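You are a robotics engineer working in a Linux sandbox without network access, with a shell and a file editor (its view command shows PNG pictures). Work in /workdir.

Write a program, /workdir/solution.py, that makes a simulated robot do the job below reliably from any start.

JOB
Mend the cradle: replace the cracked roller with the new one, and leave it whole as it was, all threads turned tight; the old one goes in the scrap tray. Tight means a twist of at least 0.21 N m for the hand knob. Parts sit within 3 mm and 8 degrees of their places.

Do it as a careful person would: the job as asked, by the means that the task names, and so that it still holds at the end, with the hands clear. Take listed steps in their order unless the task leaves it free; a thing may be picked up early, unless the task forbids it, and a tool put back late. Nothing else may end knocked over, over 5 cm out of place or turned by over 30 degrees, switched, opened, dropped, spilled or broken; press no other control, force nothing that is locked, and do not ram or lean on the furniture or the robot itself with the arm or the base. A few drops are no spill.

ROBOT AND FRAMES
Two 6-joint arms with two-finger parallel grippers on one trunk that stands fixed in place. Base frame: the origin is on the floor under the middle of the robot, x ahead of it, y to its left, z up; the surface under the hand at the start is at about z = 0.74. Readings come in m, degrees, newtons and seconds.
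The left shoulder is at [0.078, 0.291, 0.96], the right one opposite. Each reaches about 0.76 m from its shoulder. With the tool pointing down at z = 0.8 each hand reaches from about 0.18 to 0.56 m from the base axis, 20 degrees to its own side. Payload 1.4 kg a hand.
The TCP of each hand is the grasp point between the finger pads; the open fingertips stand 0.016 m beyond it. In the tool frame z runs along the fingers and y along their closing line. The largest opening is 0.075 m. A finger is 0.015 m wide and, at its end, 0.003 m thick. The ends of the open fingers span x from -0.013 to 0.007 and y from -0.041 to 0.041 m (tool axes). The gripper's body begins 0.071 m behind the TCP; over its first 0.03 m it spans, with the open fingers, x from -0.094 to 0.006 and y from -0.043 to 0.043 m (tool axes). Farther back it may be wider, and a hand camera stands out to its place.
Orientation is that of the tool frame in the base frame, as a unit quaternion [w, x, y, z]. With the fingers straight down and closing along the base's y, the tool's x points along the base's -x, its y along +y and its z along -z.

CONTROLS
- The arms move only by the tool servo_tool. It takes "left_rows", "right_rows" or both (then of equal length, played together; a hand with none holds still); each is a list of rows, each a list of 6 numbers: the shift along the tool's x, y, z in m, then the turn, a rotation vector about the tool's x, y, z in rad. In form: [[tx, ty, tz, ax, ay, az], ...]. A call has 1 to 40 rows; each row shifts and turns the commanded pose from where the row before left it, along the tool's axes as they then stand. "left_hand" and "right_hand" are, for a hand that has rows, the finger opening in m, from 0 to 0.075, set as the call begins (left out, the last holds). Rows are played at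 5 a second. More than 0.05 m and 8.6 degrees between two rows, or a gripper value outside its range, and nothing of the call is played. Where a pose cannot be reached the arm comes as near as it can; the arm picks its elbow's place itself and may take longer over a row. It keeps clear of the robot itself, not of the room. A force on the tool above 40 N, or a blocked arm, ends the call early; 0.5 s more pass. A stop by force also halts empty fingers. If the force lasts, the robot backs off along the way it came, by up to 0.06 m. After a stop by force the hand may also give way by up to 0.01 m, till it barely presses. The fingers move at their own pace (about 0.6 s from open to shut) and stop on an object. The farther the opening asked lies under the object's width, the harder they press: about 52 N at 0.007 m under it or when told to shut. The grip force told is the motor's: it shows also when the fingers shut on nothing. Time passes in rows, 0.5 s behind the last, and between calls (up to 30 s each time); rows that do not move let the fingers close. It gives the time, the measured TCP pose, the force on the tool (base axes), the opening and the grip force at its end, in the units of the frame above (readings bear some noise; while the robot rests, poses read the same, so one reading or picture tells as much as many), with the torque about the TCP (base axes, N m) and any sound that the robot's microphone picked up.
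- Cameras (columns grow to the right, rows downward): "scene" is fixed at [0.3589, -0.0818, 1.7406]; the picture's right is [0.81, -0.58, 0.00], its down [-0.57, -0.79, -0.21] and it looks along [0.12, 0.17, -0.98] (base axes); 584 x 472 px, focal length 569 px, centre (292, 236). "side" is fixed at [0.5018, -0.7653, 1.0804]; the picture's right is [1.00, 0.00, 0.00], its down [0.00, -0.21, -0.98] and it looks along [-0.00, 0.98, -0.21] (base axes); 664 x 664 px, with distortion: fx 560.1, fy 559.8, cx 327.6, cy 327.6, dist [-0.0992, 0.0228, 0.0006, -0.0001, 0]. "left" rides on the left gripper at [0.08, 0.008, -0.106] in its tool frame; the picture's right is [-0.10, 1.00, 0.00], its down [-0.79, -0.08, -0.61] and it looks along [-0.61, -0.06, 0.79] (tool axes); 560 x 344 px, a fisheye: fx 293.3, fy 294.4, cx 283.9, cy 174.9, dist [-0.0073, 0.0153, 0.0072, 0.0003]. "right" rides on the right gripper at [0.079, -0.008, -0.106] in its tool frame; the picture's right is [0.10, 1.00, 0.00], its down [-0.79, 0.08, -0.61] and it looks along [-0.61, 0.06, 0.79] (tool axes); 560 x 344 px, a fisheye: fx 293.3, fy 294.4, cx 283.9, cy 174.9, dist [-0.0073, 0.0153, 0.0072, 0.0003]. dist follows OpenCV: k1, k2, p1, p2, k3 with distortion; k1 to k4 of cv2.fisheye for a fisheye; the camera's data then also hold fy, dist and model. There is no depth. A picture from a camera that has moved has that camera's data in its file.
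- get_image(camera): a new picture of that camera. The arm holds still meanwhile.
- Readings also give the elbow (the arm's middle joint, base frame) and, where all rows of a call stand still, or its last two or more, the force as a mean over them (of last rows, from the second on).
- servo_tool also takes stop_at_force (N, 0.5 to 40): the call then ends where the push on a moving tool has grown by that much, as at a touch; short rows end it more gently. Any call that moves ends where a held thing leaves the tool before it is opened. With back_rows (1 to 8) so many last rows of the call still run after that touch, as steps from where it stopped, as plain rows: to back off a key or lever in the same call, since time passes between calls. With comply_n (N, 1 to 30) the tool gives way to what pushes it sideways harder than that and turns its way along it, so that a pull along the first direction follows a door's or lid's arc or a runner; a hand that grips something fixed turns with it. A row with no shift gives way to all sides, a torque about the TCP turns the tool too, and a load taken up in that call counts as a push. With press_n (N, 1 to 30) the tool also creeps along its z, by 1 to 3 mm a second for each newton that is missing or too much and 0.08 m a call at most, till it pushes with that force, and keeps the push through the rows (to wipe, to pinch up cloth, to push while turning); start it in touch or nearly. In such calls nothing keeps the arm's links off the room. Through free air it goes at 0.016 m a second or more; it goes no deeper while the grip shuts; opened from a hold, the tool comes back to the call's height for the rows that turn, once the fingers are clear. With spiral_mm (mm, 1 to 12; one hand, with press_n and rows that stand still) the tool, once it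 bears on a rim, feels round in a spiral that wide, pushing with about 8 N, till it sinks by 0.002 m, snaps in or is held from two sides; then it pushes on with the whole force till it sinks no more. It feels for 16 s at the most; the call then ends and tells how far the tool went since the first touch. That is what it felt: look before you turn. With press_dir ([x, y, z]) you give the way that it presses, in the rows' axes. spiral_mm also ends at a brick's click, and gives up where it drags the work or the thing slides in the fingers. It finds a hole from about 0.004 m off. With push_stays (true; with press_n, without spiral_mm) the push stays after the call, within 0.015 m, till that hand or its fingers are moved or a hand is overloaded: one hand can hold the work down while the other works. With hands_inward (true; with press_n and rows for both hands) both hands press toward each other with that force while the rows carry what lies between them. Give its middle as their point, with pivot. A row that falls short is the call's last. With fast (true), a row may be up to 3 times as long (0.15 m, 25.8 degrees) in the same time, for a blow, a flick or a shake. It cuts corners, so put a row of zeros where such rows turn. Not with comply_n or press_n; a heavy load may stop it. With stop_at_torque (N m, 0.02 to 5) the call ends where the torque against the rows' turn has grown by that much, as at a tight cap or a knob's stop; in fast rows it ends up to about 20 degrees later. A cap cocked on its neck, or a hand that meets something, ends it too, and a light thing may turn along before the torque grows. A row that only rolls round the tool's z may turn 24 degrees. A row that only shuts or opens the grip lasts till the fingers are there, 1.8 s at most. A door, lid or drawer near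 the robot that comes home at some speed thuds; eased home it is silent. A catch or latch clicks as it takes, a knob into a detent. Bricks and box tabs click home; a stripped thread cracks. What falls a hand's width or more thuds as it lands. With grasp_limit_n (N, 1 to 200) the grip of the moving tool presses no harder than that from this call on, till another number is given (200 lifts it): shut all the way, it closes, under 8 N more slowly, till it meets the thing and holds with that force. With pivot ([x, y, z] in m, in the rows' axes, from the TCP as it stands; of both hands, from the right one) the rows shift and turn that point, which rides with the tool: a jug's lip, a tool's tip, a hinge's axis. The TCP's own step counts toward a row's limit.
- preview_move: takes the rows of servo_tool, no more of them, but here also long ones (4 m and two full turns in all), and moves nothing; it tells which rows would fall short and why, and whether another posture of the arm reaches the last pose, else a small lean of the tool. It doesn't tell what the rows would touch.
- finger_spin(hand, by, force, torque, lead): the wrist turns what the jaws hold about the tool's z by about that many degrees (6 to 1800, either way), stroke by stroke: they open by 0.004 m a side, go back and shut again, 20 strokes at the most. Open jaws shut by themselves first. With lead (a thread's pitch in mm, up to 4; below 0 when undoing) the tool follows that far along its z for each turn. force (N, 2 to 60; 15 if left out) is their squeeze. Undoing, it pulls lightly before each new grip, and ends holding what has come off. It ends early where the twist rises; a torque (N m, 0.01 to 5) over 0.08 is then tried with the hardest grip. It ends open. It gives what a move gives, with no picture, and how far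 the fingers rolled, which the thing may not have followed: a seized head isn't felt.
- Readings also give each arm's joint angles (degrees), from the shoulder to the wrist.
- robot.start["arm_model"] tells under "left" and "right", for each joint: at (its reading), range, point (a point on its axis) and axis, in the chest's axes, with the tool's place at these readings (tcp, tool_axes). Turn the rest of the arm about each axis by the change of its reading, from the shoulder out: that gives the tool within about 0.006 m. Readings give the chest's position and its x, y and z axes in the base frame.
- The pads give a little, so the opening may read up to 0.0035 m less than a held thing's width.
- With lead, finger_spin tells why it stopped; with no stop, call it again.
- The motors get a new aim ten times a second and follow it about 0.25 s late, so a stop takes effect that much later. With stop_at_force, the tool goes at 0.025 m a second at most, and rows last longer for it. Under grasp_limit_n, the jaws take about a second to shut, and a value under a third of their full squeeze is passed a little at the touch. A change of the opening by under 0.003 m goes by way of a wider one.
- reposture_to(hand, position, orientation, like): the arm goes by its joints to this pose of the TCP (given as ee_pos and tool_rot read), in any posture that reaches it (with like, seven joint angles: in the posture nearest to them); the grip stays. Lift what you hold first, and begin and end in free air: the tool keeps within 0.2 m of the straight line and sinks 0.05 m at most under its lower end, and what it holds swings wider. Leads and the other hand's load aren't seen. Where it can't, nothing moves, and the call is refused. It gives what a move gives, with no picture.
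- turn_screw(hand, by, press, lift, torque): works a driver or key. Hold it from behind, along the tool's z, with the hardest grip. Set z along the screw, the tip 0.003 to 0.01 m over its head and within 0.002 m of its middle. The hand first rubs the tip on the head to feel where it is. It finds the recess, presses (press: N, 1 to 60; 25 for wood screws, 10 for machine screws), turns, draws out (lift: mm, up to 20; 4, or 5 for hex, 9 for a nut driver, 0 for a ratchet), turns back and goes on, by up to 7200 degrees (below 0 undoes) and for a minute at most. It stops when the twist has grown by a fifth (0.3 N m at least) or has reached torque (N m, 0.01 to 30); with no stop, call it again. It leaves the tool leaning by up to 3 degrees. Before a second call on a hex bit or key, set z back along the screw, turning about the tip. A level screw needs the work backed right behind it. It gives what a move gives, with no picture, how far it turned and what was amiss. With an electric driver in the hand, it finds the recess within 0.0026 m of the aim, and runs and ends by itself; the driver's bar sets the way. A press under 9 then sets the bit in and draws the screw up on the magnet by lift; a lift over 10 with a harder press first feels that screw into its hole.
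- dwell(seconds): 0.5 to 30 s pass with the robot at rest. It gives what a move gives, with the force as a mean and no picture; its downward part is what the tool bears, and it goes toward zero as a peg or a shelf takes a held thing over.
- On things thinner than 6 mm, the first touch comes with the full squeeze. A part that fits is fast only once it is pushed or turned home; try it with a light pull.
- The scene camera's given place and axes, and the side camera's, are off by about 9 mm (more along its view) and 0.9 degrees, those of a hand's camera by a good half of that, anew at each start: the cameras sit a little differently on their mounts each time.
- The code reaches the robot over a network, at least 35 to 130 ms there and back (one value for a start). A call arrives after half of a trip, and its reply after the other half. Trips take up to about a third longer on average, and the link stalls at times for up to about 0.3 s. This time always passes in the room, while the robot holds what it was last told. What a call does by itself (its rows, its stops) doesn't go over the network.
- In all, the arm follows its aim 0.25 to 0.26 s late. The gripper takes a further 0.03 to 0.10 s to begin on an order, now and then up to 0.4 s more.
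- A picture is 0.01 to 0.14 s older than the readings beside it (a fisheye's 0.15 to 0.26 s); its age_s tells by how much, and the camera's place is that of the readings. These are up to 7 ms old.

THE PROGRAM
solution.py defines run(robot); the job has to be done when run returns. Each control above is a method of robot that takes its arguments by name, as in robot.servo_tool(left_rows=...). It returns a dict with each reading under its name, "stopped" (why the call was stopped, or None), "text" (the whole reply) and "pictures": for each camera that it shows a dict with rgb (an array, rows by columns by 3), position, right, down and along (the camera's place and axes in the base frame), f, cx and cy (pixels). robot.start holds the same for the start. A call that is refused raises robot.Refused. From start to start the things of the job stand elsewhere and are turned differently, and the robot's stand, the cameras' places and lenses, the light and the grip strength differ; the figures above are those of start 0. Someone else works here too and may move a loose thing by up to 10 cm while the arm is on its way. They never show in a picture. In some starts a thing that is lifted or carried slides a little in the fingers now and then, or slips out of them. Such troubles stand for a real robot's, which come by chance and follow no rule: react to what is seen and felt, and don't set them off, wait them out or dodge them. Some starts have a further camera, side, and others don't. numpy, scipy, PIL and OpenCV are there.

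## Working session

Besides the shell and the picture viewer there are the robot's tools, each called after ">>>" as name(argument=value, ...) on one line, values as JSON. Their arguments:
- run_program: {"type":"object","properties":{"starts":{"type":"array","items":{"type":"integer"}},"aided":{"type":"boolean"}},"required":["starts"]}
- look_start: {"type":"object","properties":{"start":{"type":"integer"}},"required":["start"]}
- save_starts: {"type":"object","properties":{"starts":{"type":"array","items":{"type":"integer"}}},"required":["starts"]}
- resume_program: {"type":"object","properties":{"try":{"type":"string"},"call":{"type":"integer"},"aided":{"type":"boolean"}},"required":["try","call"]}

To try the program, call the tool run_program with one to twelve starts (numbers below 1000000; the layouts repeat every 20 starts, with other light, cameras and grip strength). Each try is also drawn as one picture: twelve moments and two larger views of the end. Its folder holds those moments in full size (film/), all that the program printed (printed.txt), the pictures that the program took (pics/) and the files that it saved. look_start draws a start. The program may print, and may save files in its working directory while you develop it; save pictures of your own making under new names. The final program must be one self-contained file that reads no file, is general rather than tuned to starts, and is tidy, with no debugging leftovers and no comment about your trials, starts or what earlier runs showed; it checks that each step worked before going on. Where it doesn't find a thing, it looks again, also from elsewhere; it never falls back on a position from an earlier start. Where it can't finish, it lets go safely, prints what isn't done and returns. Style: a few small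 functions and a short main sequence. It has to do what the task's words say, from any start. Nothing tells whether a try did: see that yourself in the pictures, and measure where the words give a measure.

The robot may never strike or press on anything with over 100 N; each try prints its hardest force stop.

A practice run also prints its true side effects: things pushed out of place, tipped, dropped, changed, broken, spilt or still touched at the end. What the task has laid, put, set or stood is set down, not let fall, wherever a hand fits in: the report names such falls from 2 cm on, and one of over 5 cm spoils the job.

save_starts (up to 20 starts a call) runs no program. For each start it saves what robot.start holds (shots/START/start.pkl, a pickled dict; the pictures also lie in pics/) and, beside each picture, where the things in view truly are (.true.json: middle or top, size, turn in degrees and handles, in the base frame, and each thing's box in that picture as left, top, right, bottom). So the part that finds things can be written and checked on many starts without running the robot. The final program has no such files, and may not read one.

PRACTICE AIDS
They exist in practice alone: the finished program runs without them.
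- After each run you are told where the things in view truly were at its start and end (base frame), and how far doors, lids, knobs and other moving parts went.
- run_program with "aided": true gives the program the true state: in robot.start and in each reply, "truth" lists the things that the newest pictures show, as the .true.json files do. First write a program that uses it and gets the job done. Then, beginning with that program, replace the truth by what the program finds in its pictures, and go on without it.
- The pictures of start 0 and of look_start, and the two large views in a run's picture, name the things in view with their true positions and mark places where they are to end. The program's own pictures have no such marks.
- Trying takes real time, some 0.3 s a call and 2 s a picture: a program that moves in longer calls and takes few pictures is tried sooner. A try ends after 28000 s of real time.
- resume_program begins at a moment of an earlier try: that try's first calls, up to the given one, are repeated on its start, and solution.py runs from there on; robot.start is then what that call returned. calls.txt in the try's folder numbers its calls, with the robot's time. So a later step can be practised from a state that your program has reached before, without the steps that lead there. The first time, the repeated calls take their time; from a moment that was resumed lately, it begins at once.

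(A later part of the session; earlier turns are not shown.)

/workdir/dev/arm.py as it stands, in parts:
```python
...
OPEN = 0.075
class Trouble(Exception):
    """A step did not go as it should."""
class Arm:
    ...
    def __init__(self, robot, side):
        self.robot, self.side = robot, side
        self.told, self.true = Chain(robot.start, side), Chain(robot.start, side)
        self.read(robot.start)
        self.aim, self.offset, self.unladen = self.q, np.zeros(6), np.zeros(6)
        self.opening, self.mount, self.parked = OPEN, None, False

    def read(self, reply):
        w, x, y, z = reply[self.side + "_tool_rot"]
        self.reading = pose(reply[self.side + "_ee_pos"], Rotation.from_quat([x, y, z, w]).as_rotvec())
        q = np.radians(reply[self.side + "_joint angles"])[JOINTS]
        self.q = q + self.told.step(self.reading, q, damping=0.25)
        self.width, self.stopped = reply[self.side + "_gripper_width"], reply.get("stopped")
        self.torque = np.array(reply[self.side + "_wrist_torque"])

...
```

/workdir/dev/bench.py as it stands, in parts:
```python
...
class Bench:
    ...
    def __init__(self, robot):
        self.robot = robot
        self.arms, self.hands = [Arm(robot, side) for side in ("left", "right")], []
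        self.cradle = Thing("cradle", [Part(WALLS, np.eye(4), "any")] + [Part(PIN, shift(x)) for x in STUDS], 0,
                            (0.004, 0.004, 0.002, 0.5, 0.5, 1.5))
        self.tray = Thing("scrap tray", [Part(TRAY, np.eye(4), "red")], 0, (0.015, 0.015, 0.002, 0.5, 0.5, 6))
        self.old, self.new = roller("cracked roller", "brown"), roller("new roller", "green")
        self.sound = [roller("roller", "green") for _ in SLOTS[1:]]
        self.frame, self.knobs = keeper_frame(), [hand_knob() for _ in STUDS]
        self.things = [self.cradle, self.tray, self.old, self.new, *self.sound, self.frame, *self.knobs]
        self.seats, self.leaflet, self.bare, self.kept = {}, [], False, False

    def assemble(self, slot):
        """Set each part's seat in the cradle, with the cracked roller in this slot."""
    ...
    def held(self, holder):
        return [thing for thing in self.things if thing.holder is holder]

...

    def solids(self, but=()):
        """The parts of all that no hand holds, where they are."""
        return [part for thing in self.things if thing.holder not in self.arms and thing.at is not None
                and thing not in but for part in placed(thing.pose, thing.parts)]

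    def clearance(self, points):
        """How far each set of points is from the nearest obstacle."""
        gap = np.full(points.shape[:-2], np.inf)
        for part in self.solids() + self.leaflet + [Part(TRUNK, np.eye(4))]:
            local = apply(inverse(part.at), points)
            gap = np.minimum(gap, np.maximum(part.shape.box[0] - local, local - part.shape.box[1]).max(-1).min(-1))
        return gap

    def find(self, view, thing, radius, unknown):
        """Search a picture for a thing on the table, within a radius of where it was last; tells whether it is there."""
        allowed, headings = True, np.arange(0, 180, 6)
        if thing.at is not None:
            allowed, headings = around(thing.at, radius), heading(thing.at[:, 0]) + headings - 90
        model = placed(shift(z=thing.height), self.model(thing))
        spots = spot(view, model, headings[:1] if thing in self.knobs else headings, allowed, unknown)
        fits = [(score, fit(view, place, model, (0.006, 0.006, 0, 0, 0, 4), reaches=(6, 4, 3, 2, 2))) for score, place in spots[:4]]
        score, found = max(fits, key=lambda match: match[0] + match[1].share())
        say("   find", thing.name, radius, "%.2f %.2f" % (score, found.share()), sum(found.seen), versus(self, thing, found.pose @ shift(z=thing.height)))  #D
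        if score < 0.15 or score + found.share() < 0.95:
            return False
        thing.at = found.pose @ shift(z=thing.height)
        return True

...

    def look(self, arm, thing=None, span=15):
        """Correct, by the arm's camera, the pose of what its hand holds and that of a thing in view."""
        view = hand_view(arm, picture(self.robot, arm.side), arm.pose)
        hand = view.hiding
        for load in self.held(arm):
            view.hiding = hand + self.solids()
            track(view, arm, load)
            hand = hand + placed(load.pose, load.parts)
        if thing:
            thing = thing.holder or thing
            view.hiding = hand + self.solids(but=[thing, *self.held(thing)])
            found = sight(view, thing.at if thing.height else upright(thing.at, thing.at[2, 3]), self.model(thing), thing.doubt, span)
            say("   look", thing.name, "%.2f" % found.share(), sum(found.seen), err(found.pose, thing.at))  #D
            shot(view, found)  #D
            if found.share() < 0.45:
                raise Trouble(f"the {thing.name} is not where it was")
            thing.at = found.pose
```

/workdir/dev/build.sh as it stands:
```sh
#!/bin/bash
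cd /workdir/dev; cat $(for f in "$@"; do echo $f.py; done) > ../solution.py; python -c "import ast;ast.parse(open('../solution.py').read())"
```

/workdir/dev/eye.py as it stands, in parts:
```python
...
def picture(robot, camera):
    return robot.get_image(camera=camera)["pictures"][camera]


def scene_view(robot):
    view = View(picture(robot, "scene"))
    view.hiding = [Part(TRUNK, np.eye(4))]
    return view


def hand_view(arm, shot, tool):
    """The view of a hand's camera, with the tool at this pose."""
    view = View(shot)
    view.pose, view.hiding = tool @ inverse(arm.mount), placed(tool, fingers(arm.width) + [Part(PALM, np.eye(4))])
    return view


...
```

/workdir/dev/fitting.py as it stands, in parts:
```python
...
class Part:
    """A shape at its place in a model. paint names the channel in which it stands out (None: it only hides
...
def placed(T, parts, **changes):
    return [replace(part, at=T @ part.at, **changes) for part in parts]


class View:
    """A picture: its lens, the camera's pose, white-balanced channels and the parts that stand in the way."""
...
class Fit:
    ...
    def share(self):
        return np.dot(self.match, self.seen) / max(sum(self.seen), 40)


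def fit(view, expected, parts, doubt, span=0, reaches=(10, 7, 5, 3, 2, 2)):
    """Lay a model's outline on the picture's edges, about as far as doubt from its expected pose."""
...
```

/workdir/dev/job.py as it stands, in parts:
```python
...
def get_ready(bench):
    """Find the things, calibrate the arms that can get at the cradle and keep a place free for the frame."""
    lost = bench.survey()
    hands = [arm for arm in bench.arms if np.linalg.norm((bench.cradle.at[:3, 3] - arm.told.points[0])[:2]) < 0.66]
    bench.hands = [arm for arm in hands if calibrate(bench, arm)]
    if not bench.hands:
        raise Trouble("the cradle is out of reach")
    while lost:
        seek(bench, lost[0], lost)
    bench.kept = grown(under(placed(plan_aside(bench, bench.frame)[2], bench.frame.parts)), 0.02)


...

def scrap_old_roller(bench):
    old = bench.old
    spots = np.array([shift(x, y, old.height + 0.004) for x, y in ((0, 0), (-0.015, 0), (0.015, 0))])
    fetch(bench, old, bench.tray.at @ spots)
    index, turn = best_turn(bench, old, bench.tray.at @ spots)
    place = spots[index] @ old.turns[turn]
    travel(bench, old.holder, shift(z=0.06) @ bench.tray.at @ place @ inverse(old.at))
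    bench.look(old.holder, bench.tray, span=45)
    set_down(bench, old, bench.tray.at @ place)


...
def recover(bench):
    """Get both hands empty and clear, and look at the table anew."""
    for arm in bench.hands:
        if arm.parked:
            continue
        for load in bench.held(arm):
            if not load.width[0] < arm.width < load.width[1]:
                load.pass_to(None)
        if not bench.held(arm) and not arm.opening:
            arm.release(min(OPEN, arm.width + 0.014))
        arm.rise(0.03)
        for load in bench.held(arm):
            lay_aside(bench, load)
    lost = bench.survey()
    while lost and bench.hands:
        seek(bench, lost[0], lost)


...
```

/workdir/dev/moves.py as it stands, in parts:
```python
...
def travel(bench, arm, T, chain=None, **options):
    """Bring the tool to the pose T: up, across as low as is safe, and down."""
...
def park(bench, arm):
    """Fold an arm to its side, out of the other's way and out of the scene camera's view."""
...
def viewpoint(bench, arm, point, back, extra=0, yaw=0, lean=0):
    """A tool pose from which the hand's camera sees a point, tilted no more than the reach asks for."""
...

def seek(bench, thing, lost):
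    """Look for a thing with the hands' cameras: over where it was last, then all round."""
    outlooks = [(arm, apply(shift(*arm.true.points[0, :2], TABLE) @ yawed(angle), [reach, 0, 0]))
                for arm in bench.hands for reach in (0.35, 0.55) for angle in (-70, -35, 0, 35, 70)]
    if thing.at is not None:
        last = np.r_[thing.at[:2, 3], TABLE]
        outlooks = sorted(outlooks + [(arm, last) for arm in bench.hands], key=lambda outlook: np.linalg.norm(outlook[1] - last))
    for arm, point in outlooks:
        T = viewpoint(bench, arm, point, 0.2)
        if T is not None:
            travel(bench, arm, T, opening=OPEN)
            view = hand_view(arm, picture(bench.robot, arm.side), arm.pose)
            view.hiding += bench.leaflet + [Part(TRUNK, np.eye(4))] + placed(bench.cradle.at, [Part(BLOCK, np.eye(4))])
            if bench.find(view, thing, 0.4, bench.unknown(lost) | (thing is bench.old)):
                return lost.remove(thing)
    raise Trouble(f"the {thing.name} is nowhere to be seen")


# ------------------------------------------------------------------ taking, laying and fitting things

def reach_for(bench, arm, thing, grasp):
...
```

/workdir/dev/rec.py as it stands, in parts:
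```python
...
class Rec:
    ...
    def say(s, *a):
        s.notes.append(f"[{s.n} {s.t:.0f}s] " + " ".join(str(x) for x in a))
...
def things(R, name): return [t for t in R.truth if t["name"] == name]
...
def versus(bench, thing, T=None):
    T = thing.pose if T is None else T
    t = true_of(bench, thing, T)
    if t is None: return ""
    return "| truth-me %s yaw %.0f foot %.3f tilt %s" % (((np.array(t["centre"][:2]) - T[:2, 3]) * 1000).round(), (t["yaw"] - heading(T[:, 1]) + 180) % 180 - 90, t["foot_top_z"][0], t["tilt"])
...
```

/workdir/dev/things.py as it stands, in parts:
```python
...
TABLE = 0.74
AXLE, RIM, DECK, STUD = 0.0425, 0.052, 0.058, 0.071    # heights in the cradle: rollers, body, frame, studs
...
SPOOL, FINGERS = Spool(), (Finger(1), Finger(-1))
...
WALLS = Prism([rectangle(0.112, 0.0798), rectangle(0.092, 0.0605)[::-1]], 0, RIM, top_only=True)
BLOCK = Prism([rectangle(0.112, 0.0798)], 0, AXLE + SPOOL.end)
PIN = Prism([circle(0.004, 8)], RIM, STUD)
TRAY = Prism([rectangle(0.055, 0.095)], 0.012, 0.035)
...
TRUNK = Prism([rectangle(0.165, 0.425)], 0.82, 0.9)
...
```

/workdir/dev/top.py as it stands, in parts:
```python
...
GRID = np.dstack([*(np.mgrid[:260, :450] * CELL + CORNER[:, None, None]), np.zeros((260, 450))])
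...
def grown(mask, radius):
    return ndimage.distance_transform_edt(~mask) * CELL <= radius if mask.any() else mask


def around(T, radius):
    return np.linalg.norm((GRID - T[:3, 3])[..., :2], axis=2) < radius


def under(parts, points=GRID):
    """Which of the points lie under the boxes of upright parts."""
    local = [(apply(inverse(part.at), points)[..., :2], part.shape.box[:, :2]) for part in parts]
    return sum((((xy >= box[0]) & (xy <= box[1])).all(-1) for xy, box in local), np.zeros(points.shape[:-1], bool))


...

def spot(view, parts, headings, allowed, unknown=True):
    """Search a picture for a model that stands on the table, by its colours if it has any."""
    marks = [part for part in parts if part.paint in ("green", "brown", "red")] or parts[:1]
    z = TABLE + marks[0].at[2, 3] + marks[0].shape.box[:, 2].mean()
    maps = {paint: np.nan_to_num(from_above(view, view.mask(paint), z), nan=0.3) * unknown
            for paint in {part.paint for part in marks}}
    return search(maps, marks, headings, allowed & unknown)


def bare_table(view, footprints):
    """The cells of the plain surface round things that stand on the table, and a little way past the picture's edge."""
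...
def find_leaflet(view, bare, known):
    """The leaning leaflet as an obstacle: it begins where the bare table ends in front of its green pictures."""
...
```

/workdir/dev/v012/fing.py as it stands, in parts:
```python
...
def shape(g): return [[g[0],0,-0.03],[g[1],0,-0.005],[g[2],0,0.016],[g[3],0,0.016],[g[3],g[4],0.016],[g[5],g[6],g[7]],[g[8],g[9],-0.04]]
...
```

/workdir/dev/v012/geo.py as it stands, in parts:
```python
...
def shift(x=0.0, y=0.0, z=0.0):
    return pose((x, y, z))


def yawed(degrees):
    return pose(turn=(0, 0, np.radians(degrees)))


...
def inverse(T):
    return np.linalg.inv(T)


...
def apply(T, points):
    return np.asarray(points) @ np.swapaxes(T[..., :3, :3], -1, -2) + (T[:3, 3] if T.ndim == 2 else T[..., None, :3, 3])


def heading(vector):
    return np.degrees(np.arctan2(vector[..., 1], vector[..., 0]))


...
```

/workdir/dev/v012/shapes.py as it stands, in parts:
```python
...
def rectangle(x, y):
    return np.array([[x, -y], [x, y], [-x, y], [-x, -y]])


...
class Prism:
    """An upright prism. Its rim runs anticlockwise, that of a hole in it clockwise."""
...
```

View /workdir/v/a.png

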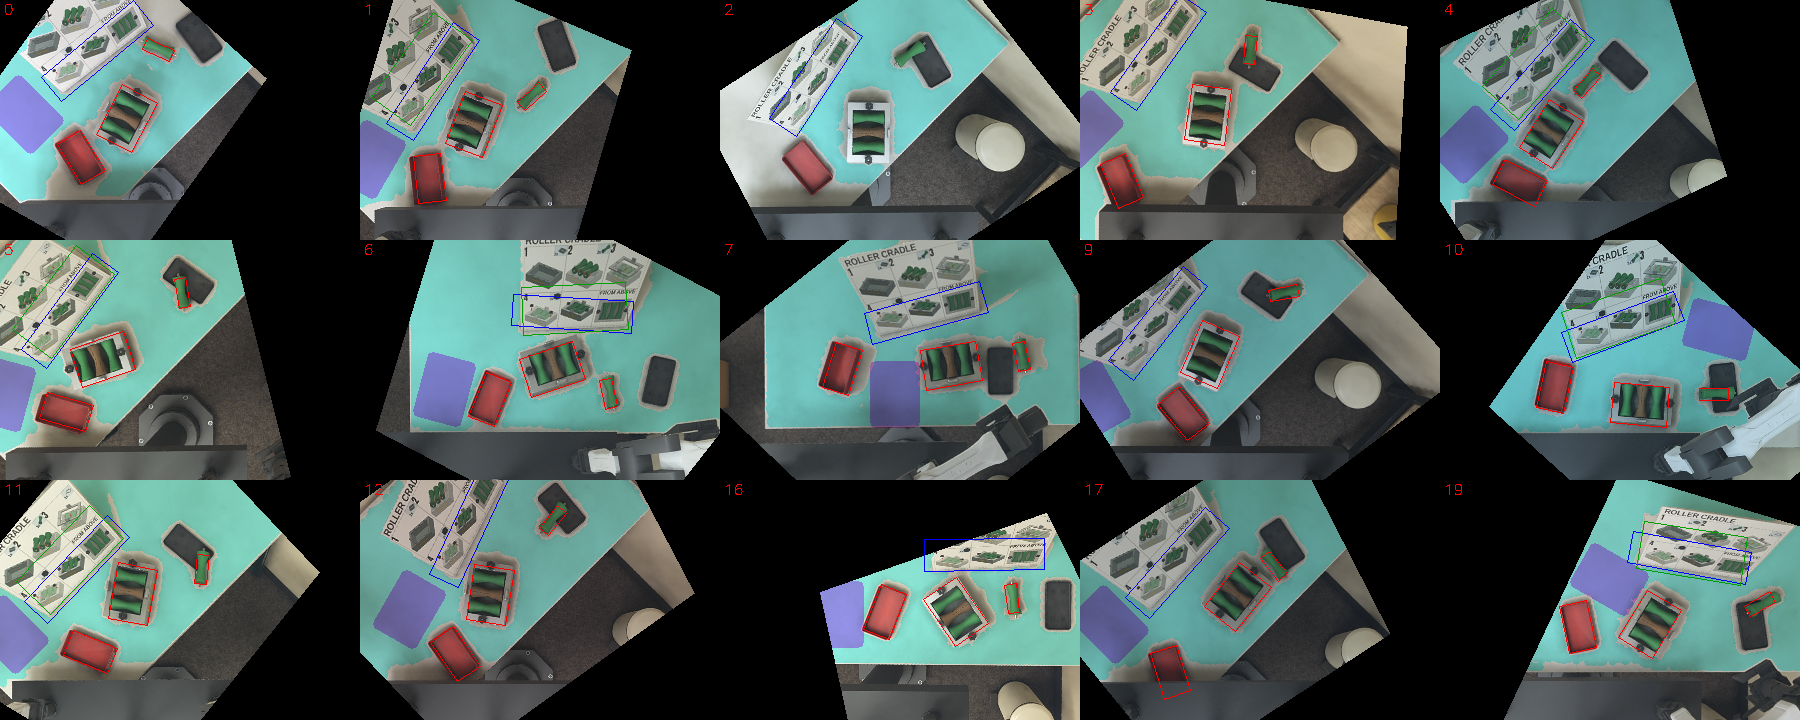

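```bash
cd /workdir/dev; python - <<'EOF'
def sub(f,a,b,n=1):
    s=open(f).read(); assert s.count(a)>=1,(f,a); open(f,'w').write(s.replace(a,b) if n==0 else s.replace(a,b,n))
sub('things.py','BLOCK = Prism([rectangle(0.112, 0.0798)], 0, AXLE + SPOOL.end)\n','')
sub('arm.py','''        self.opening, self.mount, self.parked = OPEN, None, False
''','''        self.opening, self.parked = OPEN, False
        self.mount = inverse(View(robot.start["pictures"][side]).pose) @ self.reading
''')
s=open('bench.py').read()
a,b=s.index('    def solids'),s.index('    def clearance')
s=s[:a]+'''    def solids(self, but=()):
        """The parts of all that has been found and that no hand holds, where they are."""
        return [part for thing in self.held(None) if thing.at is not None for other in [thing, *self.held(thing)]
                if thing not in but and other not in but for part in placed(other.pose, other.parts)]

'''+s[b:]
a,b=s.index('    def find(self'),s.index('    def look(self')
s=s[:a]+'''    def find(self, view, thing, radius, lost):
        """Search a picture for a lost thing on the table, within a radius of where it was last."""
        allowed, headings = True, np.arange(0, 180, 6)
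        if thing.at is not None:
            allowed, headings = around(thing.at, radius), heading(thing.at[:, 0]) + headings - 90
        elif thing is self.cradle:
            self.assemble(max(range(3), key=lambda slot: self.assemble(slot) or spot(view, self.model(thing), headings)[0][0]))
        model, unknown = placed(shift(z=thing.height), self.model(thing)), ~grown(under(self.solids(lost + [self.frame, self.tray])), 0.006)
        fits = [(score, fit(view, place, model, (0.006, 0.006, 0, 0, 0, 4), reaches=(6, 4, 3, 2, 2)))
                for score, place in spot(view, model, headings[:1] if thing in self.knobs else headings, allowed, unknown)[:4]]
        score, found = max(fits, key=lambda match: match[0] + match[1].share())
        say("   find", thing.name, radius, "%.2f %.2f" % (score, found.share()), sum(found.seen), versus(self, thing, found.pose @ shift(z=thing.height)))  #D
        if score > 0.15 and score + found.share() > 0.95:
            thing.at = found.pose @ shift(z=thing.height)
            lost.remove(thing)

    def survey(self):
        """Find all loose things: from above, with the arms out of the way, and what is hidden there from the hands."""
        for arm in self.arms:
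            park(self, arm)
        view, lost = scene_view(self.robot), self.held(None)
        view.hiding += self.leaflet
        for radius, thing in product((0.03, 0.4), self.held(None)):
            if thing in lost:
                self.find(view, thing, radius, lost)
        known, seeds = grown(under(self.solids(lost)), 0.025), under(self.solids(lost + self.things[2:]))
        if seeds.any():
            self.bare = bare_table(view, seeds) | self.bare & known
            self.leaflet = self.leaflet or find_leaflet(view, self.bare, known)
        while lost:
            seek(self, lost[0], lost)

'''+s[b:]
s=s.replace("self.solids(but=[thing, *self.held(thing)])","self.solids(but=[thing])")
s=s.replace("{}, [], False, False","{}, [], np.zeros(GRID.shape[:2], bool), False")
s=s.replace('''        self.seats, self.leaflet''','''        self.assemble(0)
        self.leaflet''').replace("= {}, [], np.zeros","= [], np.zeros")
open('bench.py','w').write(s)
sub('top.py','def spot(view, parts, headings, allowed, unknown=True):','def spot(view, parts, headings, allowed=True, unknown=True):')
s=open('moves.py').read()
a,b=s.index('def seek'),s.index('# ------------------------------------------------------------------ taking')
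s=s[:a]+'''def seek(bench, thing, lost):
    """Look for a lost thing with the hands' cameras: over where it was last, then all round."""
    outlooks = [(arm, apply(shift(*arm.true.points[0, :2], TABLE) @ yawed(angle), [reach, 0, 0]))
                for arm in bench.hands or bench.arms for reach in (0.35, 0.55) for angle in (0, -35, 35, -70, 70)]
    if thing.at is not None:
        last = np.r_[thing.at[:2, 3], TABLE]
        outlooks = sorted(outlooks + [(arm, last) for arm in bench.hands], key=lambda outlook: np.linalg.norm(outlook[1] - last))
    for arm, point in outlooks:
        T = viewpoint(bench, arm, point, 0.2)
        if T is not None:
            travel(bench, arm, T, opening=OPEN)
            view = hand_view(arm, picture(bench.robot, arm.side), arm.pose)
            view.hiding += bench.leaflet + [Part(TRUNK, np.eye(4))] + bench.solids(lost + [bench.tray])
            bench.find(view, thing, 0.4, lost)
            if thing not in lost:
                return
    raise Trouble(f"the {thing.name} is nowhere to be seen")


'''+s[b:]
open('moves.py','w').write(s)
s=open('job.py').read()
s=s.replace('''    lost = bench.survey()
    hands =''','''    bench.survey()
    hands =''').replace('''    while lost:
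        seek(bench, lost[0], lost)
''','').replace('''    lost = bench.survey()
    while lost and bench.hands:
        seek(bench, lost[0], lost)
''','''    bench.survey()
''').replace('''    old = bench.old
''','''    old = bench.old
    if in_tray(bench):
        return
''').replace('''def scrap_old_roller''','''def in_tray(bench):
    return (abs((inverse(bench.tray.at) @ bench.old.pose)[:2, 3]) < 0.04).all()


def scrap_old_roller''').replace("    for arm in bench.hands:\n        if arm.parked:","    for arm in bench.arms:\n        if arm.parked:")
open('job.py','w').write(s)
EOF
./mk.sh; python dry.py s 0 1 2 3 4 5 6 7 > /tmp/d1.txt 2>&1 & OMP_NUM_THREADS=1 python dry.py s 9 10 11 12 16 17 19 > /tmp/d2.txt 2>&1; wait; cat /tmp/d1.txt /tmp/d2.txt | cut -c1-420
```

```text
0 22s put F aside 3.0; direct 6.7; reach new R 5.2; bring new R nearer 4.0; turn K 4.9; S left 35 -60.0 0.0; put K aside 2.4; turn K 0.0; S left 0 -125.0 55.0; put K aside 0.8; put F aside 3.0; put F aside 2.4; carry cracked R  0.7; put cracked R there 0.0; carry new R  1.7; put new R there 0.9; carry F  0.9; put F there 0.6; turn K 0.0; S left 0 -125.0 55.0; reach K 0.0; turn K 4.9; S left 35 -60.0 0.0; reach K 1.4;
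1 18s put F aside 2.3; direct 2.2; turn K 2.3; S left 35 -85.0 35.0; put K aside 2.4; turn K 0.0; S left 0 -125.0 55.0; put K aside 0.6; put F aside 2.3; put F aside 2.3; carry cracked R  3.4; put cracked R there 0.5; carry new R  2.3; put new R there 1.1; carry F  0.0; put F there 0.0; turn K 0.0; S left 0 -125.0 55.0; reach K 0.0; turn K 2.3; S left 35 -85.0 35.0; reach K 1.2;
2 20s put F aside 3.0; direct 4.2; turn K 0.0; S left 0 -125.0 55.0; put K aside 1.1; turn K 2.4; S right 35 -30.0 90.0; put K aside 2.3; put F aside 3.0; put F aside 3.0; carry cracked R  1.0; put cracked R there 0.5; carry new R  4.3; put new R there 0.8; carry F  0.1; put F there 0.1; turn K 2.4; S right 35 -30.0 90.0; reach K 1.3; turn K 0.0; S left 0 -125.0 55.0; reach K 0.0;
3 23s put F aside 3.1; direct 7.2; reach new R 5.7; bring new R nearer 4.5; turn K 5.6; S left 35 -55.0 5.0; put K aside 2.3; turn K 0.0; S left 0 -125.0 55.0; put K aside 0.7; put F aside 3.1; put F aside 2.8; carry cracked R  3.6; put cracked R there 0.6; carry new R  1.1; put new R there 0.6; carry F  0.6; put F there 0.3; turn K 0.0; S left 0 -125.0 55.0; reach K 0.0; turn K 5.6; S left 35 -55.0 5.0; reach K 1.3;
4 23s put F aside 1.7; direct 4.1; turn K 1.2; S left 10 -120.0 60.0; put K aside 1.4; turn K 0.0; S left 0 -125.0 55.0; put K aside 0.9; put F aside 1.7; put F aside 1.7; carry cracked R  1.1; put cracked R there 0.2; carry new R  3.7; put new R there 0.8; carry F  0.0; put F there 0.0; turn K 0.0; S left 0 -125.0 55.0; reach K 0.0; turn K 1.2; S left 10 -120.0 60.0; reach K 0.4;
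5 20s put F aside 2.1; direct 6.6; reach new R 5.1; bring new R nearer 4.2; turn K 1.8; S left 20 -90.0 30.0; put K aside 1.7; turn K 0.0; S left 0 -115.0 65.0; put K aside 1.7; put F aside 2.1; put F aside 2.1; carry cracked R  0.7; put cracked R there 0.0; carry new R  1.1; put new R there 0.5; carry F  0.0; put F there 0.0; turn K 0.0; S left 0 -115.0 65.0; reach K 0.0; turn K 1.8; S left 20 -90.0 30.0; reach K 0.
6 18s put F aside 3.4; direct 0.7; turn K 0.0; S right 0 -105.0 75.0; put K aside 0.8; turn K 0.0; S right 0 -80.0 100.0; put K aside 0.9; put F aside 3.4; put F aside 3.4; carry cracked R  0.7; put cracked R there 0.0; carry new R  1.0; put new R there 0.5; carry F  1.1; put F there 0.0; turn K 0.0; S right 0 -80.0 100.0; reach K 0.0; turn K 0.0; S right 0 -105.0 75.0; reach K 0.0;
7 12s put F aside 4.0; direct 1.7; turn K 0.0; S right 0 -125.0 55.0; put K aside 1.0; turn K 0.0; S right 0 -100.0 80.0; put K aside 1.0; put F aside 4.0; put F aside 4.0; carry cracked R  1.2; put cracked R there 0.5; carry new R  1.7; put new R there 0.5; carry F  0.0; put F there 0.0; turn K 0.0; S right 0 -100.0 80.0; reach K 0.0; turn K 0.0; S right 0 -125.0 55.0; reach K 0.0;
9 19s put F aside 5.2; direct 4.3; turn K 6.5; S right 35 0.0 60.0; put K aside 2.3; turn K 0.0; S left 0 -125.0 55.0; put K aside 0.8; put F aside 5.2; put F aside 4.7; carry cracked R  1.2; put cracked R there 0.1; carry new R  4.5; put new R there 1.2; carry F  1.1; put F there 0.5; turn K 0.0; S left 0 -125.0 55.0; reach K 0.0; turn K 6.5; S right 35 0.0 60.0; reach K 1.3;
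10 17s put F aside 3.7; direct 0.7; turn K 0.0; S right 0 -120.0 60.0; put K aside 0.8; turn K 0.0; S right 0 -75.0 105.0; put K aside 0.6; put F aside 3.7; put F aside 3.7; carry cracked R  1.2; put cracked R there 0.2; carry new R  1.4; put new R there 0.7; carry F  1.3; put F there 0.0; turn K 0.0; S right 0 -75.0 105.0; reach K 0.0; turn K 0.0; S right 0 -120.0 60.0; reach K 0.0;
11 20s put F aside 3.7; direct 1.8; turn K 7.2; S left 40 -70.0 -10.0; put K aside 2.6; turn K 0.0; S left 0 -125.0 55.0; put K aside 0.7; put F aside 3.7; put F aside 3.2; carry cracked R  1.6; put cracked R there 0.0; carry new R  1.8; put new R there 1.0; carry F  1.1; put F there 0.5; turn K 0.0; S left 0 -125.0 55.0; reach K 0.0; turn K 7.2; S left 40 -70.0 -10.0; reach K 1.7;
12 24s put F aside 2.4; direct 7.3; reach new R 5.8; bring new R nearer 3.9; turn K 6.1; S left 35 -60.0 0.0; put K aside 2.6; turn K 0.0; S left 0 -125.0 55.0; put K aside 0.7; put F aside 2.4; put F aside 2.0; carry cracked R  1.9; put cracked R there 0.0; carry new R  3.0; put new R there 1.0; carry F  0.7; put F there 0.4; turn K 0.0; S left 0 -125.0 55.0; reach K 0.0; turn K 6.1; S left 35 -60.0 0.0; reach K 1.6
16 14s put F aside 4.2; direct 1.2; turn K 0.0; S right 0 -125.0 55.0; put K aside 0.7; turn K 0.2; S right 5 -105.0 75.0; put K aside 1.2; put F aside 4.2; put F aside 4.3; carry cracked R  0.7; put cracked R there 0.0; carry new R  1.2; put new R there 0.5; carry F  0.2; put F there 0.0; turn K 0.2; S right 5 -105.0 75.0; reach K 0.2; turn K 0.0; S right 0 -125.0 55.0; reach K 0.0;
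17 22s put F aside 4.8; direct 1.8; turn K 2.1; S right 30 -40.0 80.0; put K aside 2.5; turn K 0.2; S right 5 -65.0 115.0; put K aside 0.9; put F aside 4.8; put F aside 3.8; carry cracked R  11.1; put cracked R there 4.4; carry new R  1.8; put new R there 0.9; carry F  2.1; put F there 1.1; turn K 0.2; S right 5 -65.0 115.0; reach K 0.2; turn K 2.1; S right 30 -40.0 80.0; reach K 1.0;
19 13s put F aside 4.4; direct 2.1; turn K 0.0; S right 0 -110.0 70.0; put K aside 1.0; turn K 0.0; S right 0 -90.0 90.0; put K aside 1.1; put F aside 4.4; put F aside 4.2; carry cracked R  0.7; put cracked R there 0.0; carry new R  2.3; put new R there 1.0; carry F  0.5; put F there 0.3; turn K 0.0; S right 0 -90.0 90.0; reach K 0.0; turn K 0.0; S right 0 -110.0 70.0; reach K 0.0;
```

```bash
cd /workdir/dev && ./mk.sh && wc -l /workdir/solution.py && wc -l *.py | tail -60 && cat mk.sh
```

```text
1484 /workdir/solution.py
    16 ex7.py
    96 ex8.py
    15 ex9.py
    51 exl.py
    41 exlib.py
    67 eye.py
    23 f1.py
    28 fake.py
    42 fing.py
   160 fitting.py
    11 fr.py
    20 fr2.py
    48 geo.py
     9 head.py
    31 ih.py
    34 ik.py
   100 job.py
    11 k1.py
    33 kin.py
    98 knobs.py
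    15 l1.py
    18 m1.py
    15 m2.py
    16 mont.py
   232 moves.py
    10 ov.py
    26 plan.py
    86 plans.py
    20 r1.py
    19 reach.py
    27 reach2.py
    66 rec.py
    13 res.py
    18 rp.py
    13 s1.py
   119 shapes.py
    31 t1.py
    15 t10.py
    33 t11.py
    20 t12.py
    10 t13.py
    11 t14.py
    10 t15.py
    16 t16.py
    18 t17.py
    15 t18.py
    28 t2.py
    22 t3.py
     4 t4.py
    10 t5.py
    13 t6.py
    22 t7.py
     9 t8.py
    30 t9.py
   106 things.py
    90 top.py
    21 v0.py
    31 v1.py
     9 z1.py
  2823 total
./build.sh head geo chain arm shapes fitting things top eye bench plans moves knobs job rec
```

```bash
cd /workdir/dev && cat head.py geo.py chain.py arm.py
```

```text
from dataclasses import dataclass, field, replace
from itertools import accumulate, product

import cv2
import numpy as np
from scipy import ndimage, optimize
from scipy.spatial.transform import Rotation

UP = np.array([0.0, 0.0, 1.0])

# ------------------------------------------------------------------ poses

def pose(xyz=(0, 0, 0), turn=(0, 0, 0)):
    """4x4 pose from a place and a rotation vector."""
    T = np.eye(4)
    T[:3, :3] = cv2.Rodrigues(np.array(turn, float))[0]
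    T[:3, 3] = xyz
    return T


def shift(x=0.0, y=0.0, z=0.0):
    return pose((x, y, z))


def yawed(degrees):
    return pose(turn=(0, 0, np.radians(degrees)))


def pointing(towards, tilt=0.0, lean=0.0):
    """A tool that points down, tilted about its closing line towards a heading and leant sideways (degrees)."""
    return yawed(towards) @ pose(turn=np.radians([lean, -tilt, 0])) @ np.diag([-1.0, 1, -1, 1])


def inverse(T):
    return np.linalg.inv(T)


def rotvec(T):
    return Rotation.from_matrix(T[..., :3, :3].reshape(-1, 3, 3)).as_rotvec().reshape(T.shape[:-2] + (3,))


def apply(T, points):
    return np.asarray(points) @ np.swapaxes(T[..., :3, :3], -1, -2) + (T[:3, 3] if T.ndim == 2 else T[..., None, :3, 3])


def heading(vector):
    return np.degrees(np.arctan2(vector[..., 1], vector[..., 0]))


def unit(v):
    return v / np.maximum(np.linalg.norm(v, axis=-1, keepdims=True), 1e-12)


def upright(T, z):
    """T stood level at the height z."""
    return shift(*T[:2, 3], z) @ yawed(heading(T[:, 1]) - 90)


# ------------------------------------------------------------------ kinematics

JOINTS = [0, 1, 3, 4, 5, 6]


class Chain:
    """An arm's kinematics, for one posture or many at once."""

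    def __init__(self, start, side):
        model, chest = start["arm_model"][side], np.array(start["chest position"])
        self.rest, self.limits = np.radians(model["at"])[JOINTS], np.radians(model["range"])[JOINTS].T + [[0.07], [-0.07]]
        self.limits[0, 2] = np.radians(23)     # short of the straight elbow
        self.axes, self.points = unit(np.array(model["axis"])[JOINTS]), np.array(model["point"])[JOINTS] + chest
        self.base, self.tool = np.eye(4), pose(model["tcp"] + chest, rotvec(np.array(model["tool_axes"]).T))
        self.twists = np.zeros((6, 4, 4))
        self.twists[:, :3, :3] = np.cross(np.eye(3), self.axes[:, None])
        self.twists[:, :3, 3] = np.cross(self.points, self.axes)

    def links(self, q):
        """The motion of each link from where it is in the model's posture."""
        angle = (q - self.rest)[..., None, None]
        turns = np.eye(4) + np.sin(angle) * self.twists + (1 - np.cos(angle)) * (self.twists @ self.twists)
        return np.stack(list(accumulate(np.moveaxis(turns, -3, 0), np.matmul, initial=self.base))[1:], axis=-3)

    def forward(self, q):
        return self.links(q)[..., 5, :, :] @ self.tool

    def azimuth(self, T):
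        return heading(T[..., :3, 3] - self.points[0])

    def linearise(self, T, q):
        """What the tool is short of the pose T, as a shift and a turn, and each joint's effect on the tool."""
        links = self.links(q)
        now = links[..., 5, :, :] @ self.tool
        axes, points = (np.einsum("...jab,jb->...ja", links[..., :3, :3], v) for v in (self.axes, self.points))
        rates = np.concatenate([np.cross(axes, now[..., None, :3, 3] - points - links[..., :3, 3]), axes], axis=-1)
        return np.concatenate([(T - now)[..., :3, 3], rotvec(T @ inverse(now))], axis=-1), rates

    def step(self, T, q, damping):
        """The small change of the posture q that brings the tool nearer to the pose T."""
        miss, rates = (x * np.repeat([1, 0.2], 3) for x in self.linearise(T, q))
        return np.linalg.solve(rates @ rates.T + damping ** 2 * np.eye(6), rates @ miss)

    def solve(self, T, q=None, beyond=0.0):
        """The postures that come nearest to the tool poses T, and whether they reach them. Out of reach, the
        orientation gives way first."""
        if q is None:
            q = np.radians([0, 40, 80, 50, 90, 0] + np.multiply.outer(self.azimuth(T), np.eye(6)[0] * self.axes[0, 2]))
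        low, high = self.limits + [[-beyond], [beyond]]
        weight = np.repeat([1, 0.05], 3)
        for _ in range(14):
            miss, rates = (x * weight for x in self.linearise(T, q))
            if abs(miss).max() < 1e-6:
                break
            for _ in range(2):
                step = np.linalg.solve(rates @ np.swapaxes(rates, -1, -2) + 2e-6 * np.eye(6), rates @ miss[..., None])[..., 0]
                rates = rates * ~((q <= low) & (step < 0) | (q >= high) & (step > 0))[..., None]
            q = np.clip(q + step / np.maximum(1, abs(step).max(-1, keepdims=True) / 0.5), low, high)
        return q, abs(miss).max(-1) < 2e-4


# ------------------------------------------------------------------ moving a soft arm

BACKLASH = np.radians([0.22, 0.11, 0.06, 0.14, 0.15, 0.08])  # how far a moving joint trails its own reading
OPEN = 0.075


class Trouble(Exception):
    """A step did not go as it should."""


class Arm:
    """An arm whose joints trail their command and read a few degrees off. `told` is the arm as it reads and
    `true` the arm as its camera shows it to be; `aim` is the commanded posture and `q` the one that is read."""

    def __init__(self, robot, side):
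        self.robot, self.side = robot, side
        self.told, self.true = Chain(robot.start, side), Chain(robot.start, side)
        self.read(robot.start)
        self.aim, self.offset, self.unladen = self.q, np.zeros(6), np.zeros(6)
        self.opening, self.parked = OPEN, False
        self.mount = inverse(View(robot.start["pictures"][side]).pose) @ self.reading

    def read(self, reply):
        w, x, y, z = reply[self.side + "_tool_rot"]
        self.reading = pose(reply[self.side + "_ee_pos"], Rotation.from_quat([x, y, z, w]).as_rotvec())
        q = np.radians(reply[self.side + "_joint angles"])[JOINTS]
        self.q = q + self.told.step(self.reading, q, damping=0.25)
        self.width, self.stopped = reply[self.side + "_gripper_width"], reply.get("stopped")
        self.torque = np.array(reply[self.side + "_wrist_torque"])

    @property
    def lead(self):
        """How far each joint's command has to be ahead to move it; the shoulder's grows with its load."""
        reach = np.linalg.norm((apply(self.reading, [-0.04, 0, -0.13]) - self.told.points[0])[:2])
        return np.radians([0.4, 0.4 + 2.9 * reach, 1.1, 1.3, 1.05, 1.0])

    @property
    def slack(self):
        return np.clip(self.aim - self.offset - self.q, -self.lead, self.lead)

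    @property
    def posture(self):
        return self.q - BACKLASH * self.slack / self.lead

    @property
    def pose(self):
        return self.true.forward(self.posture)

    def rows(self, before, after, pace):
        for count in range(1, 400):
            poses = self.told.forward(np.linspace(before, after, count + 1))
            steps = inverse(poses[:-1]) @ poses[1:]
            rows = np.c_[steps[:, :3, 3], rotvec(steps)]
            if (np.linalg.norm(rows.reshape(-1, 2, 3), axis=2) < [0.04, np.radians(pace)]).all():
                return rows.round(7).tolist()

    def play(self, aims, opening=None, pace=8.0, **options):
        """Command these postures in turn, at up to pace degrees a row."""
        rows = [row for before, aim in zip([self.aim, *aims], aims) for row in self.rows(before, aim, pace)]
        if opening is not None:
            self.opening = options[self.side + "_hand"] = opening
        if pace > 8.5:
            options["fast"] = True
        self.aim, self.parked = aims[-1], False
        for first in range(0, len(rows), 40):
            self.read(self.robot.servo_tool(**{self.side + "_rows": rows[first:first + 40]}, **options))
            if self.stopped:
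                self.aim = self.q
                if "stop_at_torque" not in options:
                    raise Trouble(f"the {self.side} arm {self.stopped}")
                return

    def follow(self, postures, **options):
        """Go through these postures with each joint's command ahead by its friction."""
        lead, slack, aims = self.lead, self.slack, [self.aim] * ("opening" in options)
        for index, (before, after) in enumerate(zip([self.posture, *postures], postures)):
            slack = np.clip(slack + 30 * (after - before), -lead, lead)
            aims += [posture + self.offset + slack * (1 + BACKLASH / lead) for posture in (before, after)[index > 0:]]
        self.play(aims, **options)

    def postures(self, poses, near=None):
        """The postures for a path of tool poses, each next to the one before."""
        return list(accumulate(poses, lambda q, T: self.true.solve(T, q, beyond=0.03)[0],
                               initial=self.q if near is None else near))[1:]

    def line(self, T, step=0.012):
        """The postures on a straight line to the tool pose T."""
        start = self.pose
        way, turn = T[:3, 3] - start[:3, 3], rotvec(inverse(start) @ T)
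        count = int(max(np.linalg.norm(way) / step, np.linalg.norm(turn) / 0.1)) + 1
        return self.postures([shift(*way * s) @ start @ pose(turn=turn * s) for s in np.arange(1, count + 1) / count])

    def dip(self, q, depth, turns=(0, 0, 0)):
        """The change of the posture q that takes the TCP straight down while joints 1, 3 and 6 turn as given."""
        rates, change = self.true.linearise(np.eye(4), q)[1][:, :3], np.zeros(6)
        change[[0, 2, 5]] = np.radians(turns)
        rest = rates[[1, 3, 4]]
        change[[1, 3, 4]] = np.linalg.solve(rest @ rest.T + 2e-4 * np.eye(3), rest @ (-depth * UP - change @ rates))
        return change

    def land(self, T, within=0.002, lever=0.02, tries=4, **options):
        """Come down to the tool pose T in free air, till points a lever away from the TCP are near enough. The
        joints always come in the same way, so what friction then leaves over is the same each time, and is learnt."""
        via = self.line(shift(z=0.006) @ T)
        goal = self.postures([T], via[-1])[0]
        run_up = self.dip(goal, 0.006, (0.4, 0.4, 1.0))
        for _ in range(tries):
            self.follow([*via[:-1], *(goal - run_up * rest for rest in (1, 1, 0.5, 0.15, 0, 0))], **options)
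            self.offset = np.clip(self.offset + 0.6 * self.true.step(T, self.posture, damping=0.02), -0.07, 0.07)
            if self.opening:
                self.unladen = self.offset
            miss = self.true.linearise(T, self.posture)[0] * [1, 1, 0.5, lever / 2, lever / 2, lever]
            say("      land", err(self.pose, T), "q3 %.0f" % np.degrees(self.q[2]))  #D
            if np.linalg.norm(miss) < within:
                return
            via, options = [], {}

    def settle(self, depth):
        """Go on down, by depth at most, till something bears the hand."""
        for _ in range(int(np.ceil(depth / 0.006))):
            before, step = self.pose[2, 3], self.dip(self.q, 0.003)
            self.play([self.aim + step, self.aim + 2 * step])
            say("      sink %.1f" % ((before - self.pose[2, 3]) * 1000))  #D
            if before - self.pose[2, 3] < 0.002:
                return

    def rise(self, height, step=0.006):
        self.follow(self.line(shift(z=height) @ self.pose, step))

    def grip(self, opening):
        self.play([self.aim] * 2, opening)

    def release(self, opening):
        """Stop pushing on, or bearing, what the fingers hold, and open them."""
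        slack, self.offset = self.slack, self.unladen
        self.play([self.q + self.offset + 0.5 * slack])
        self.grip(opening)
```

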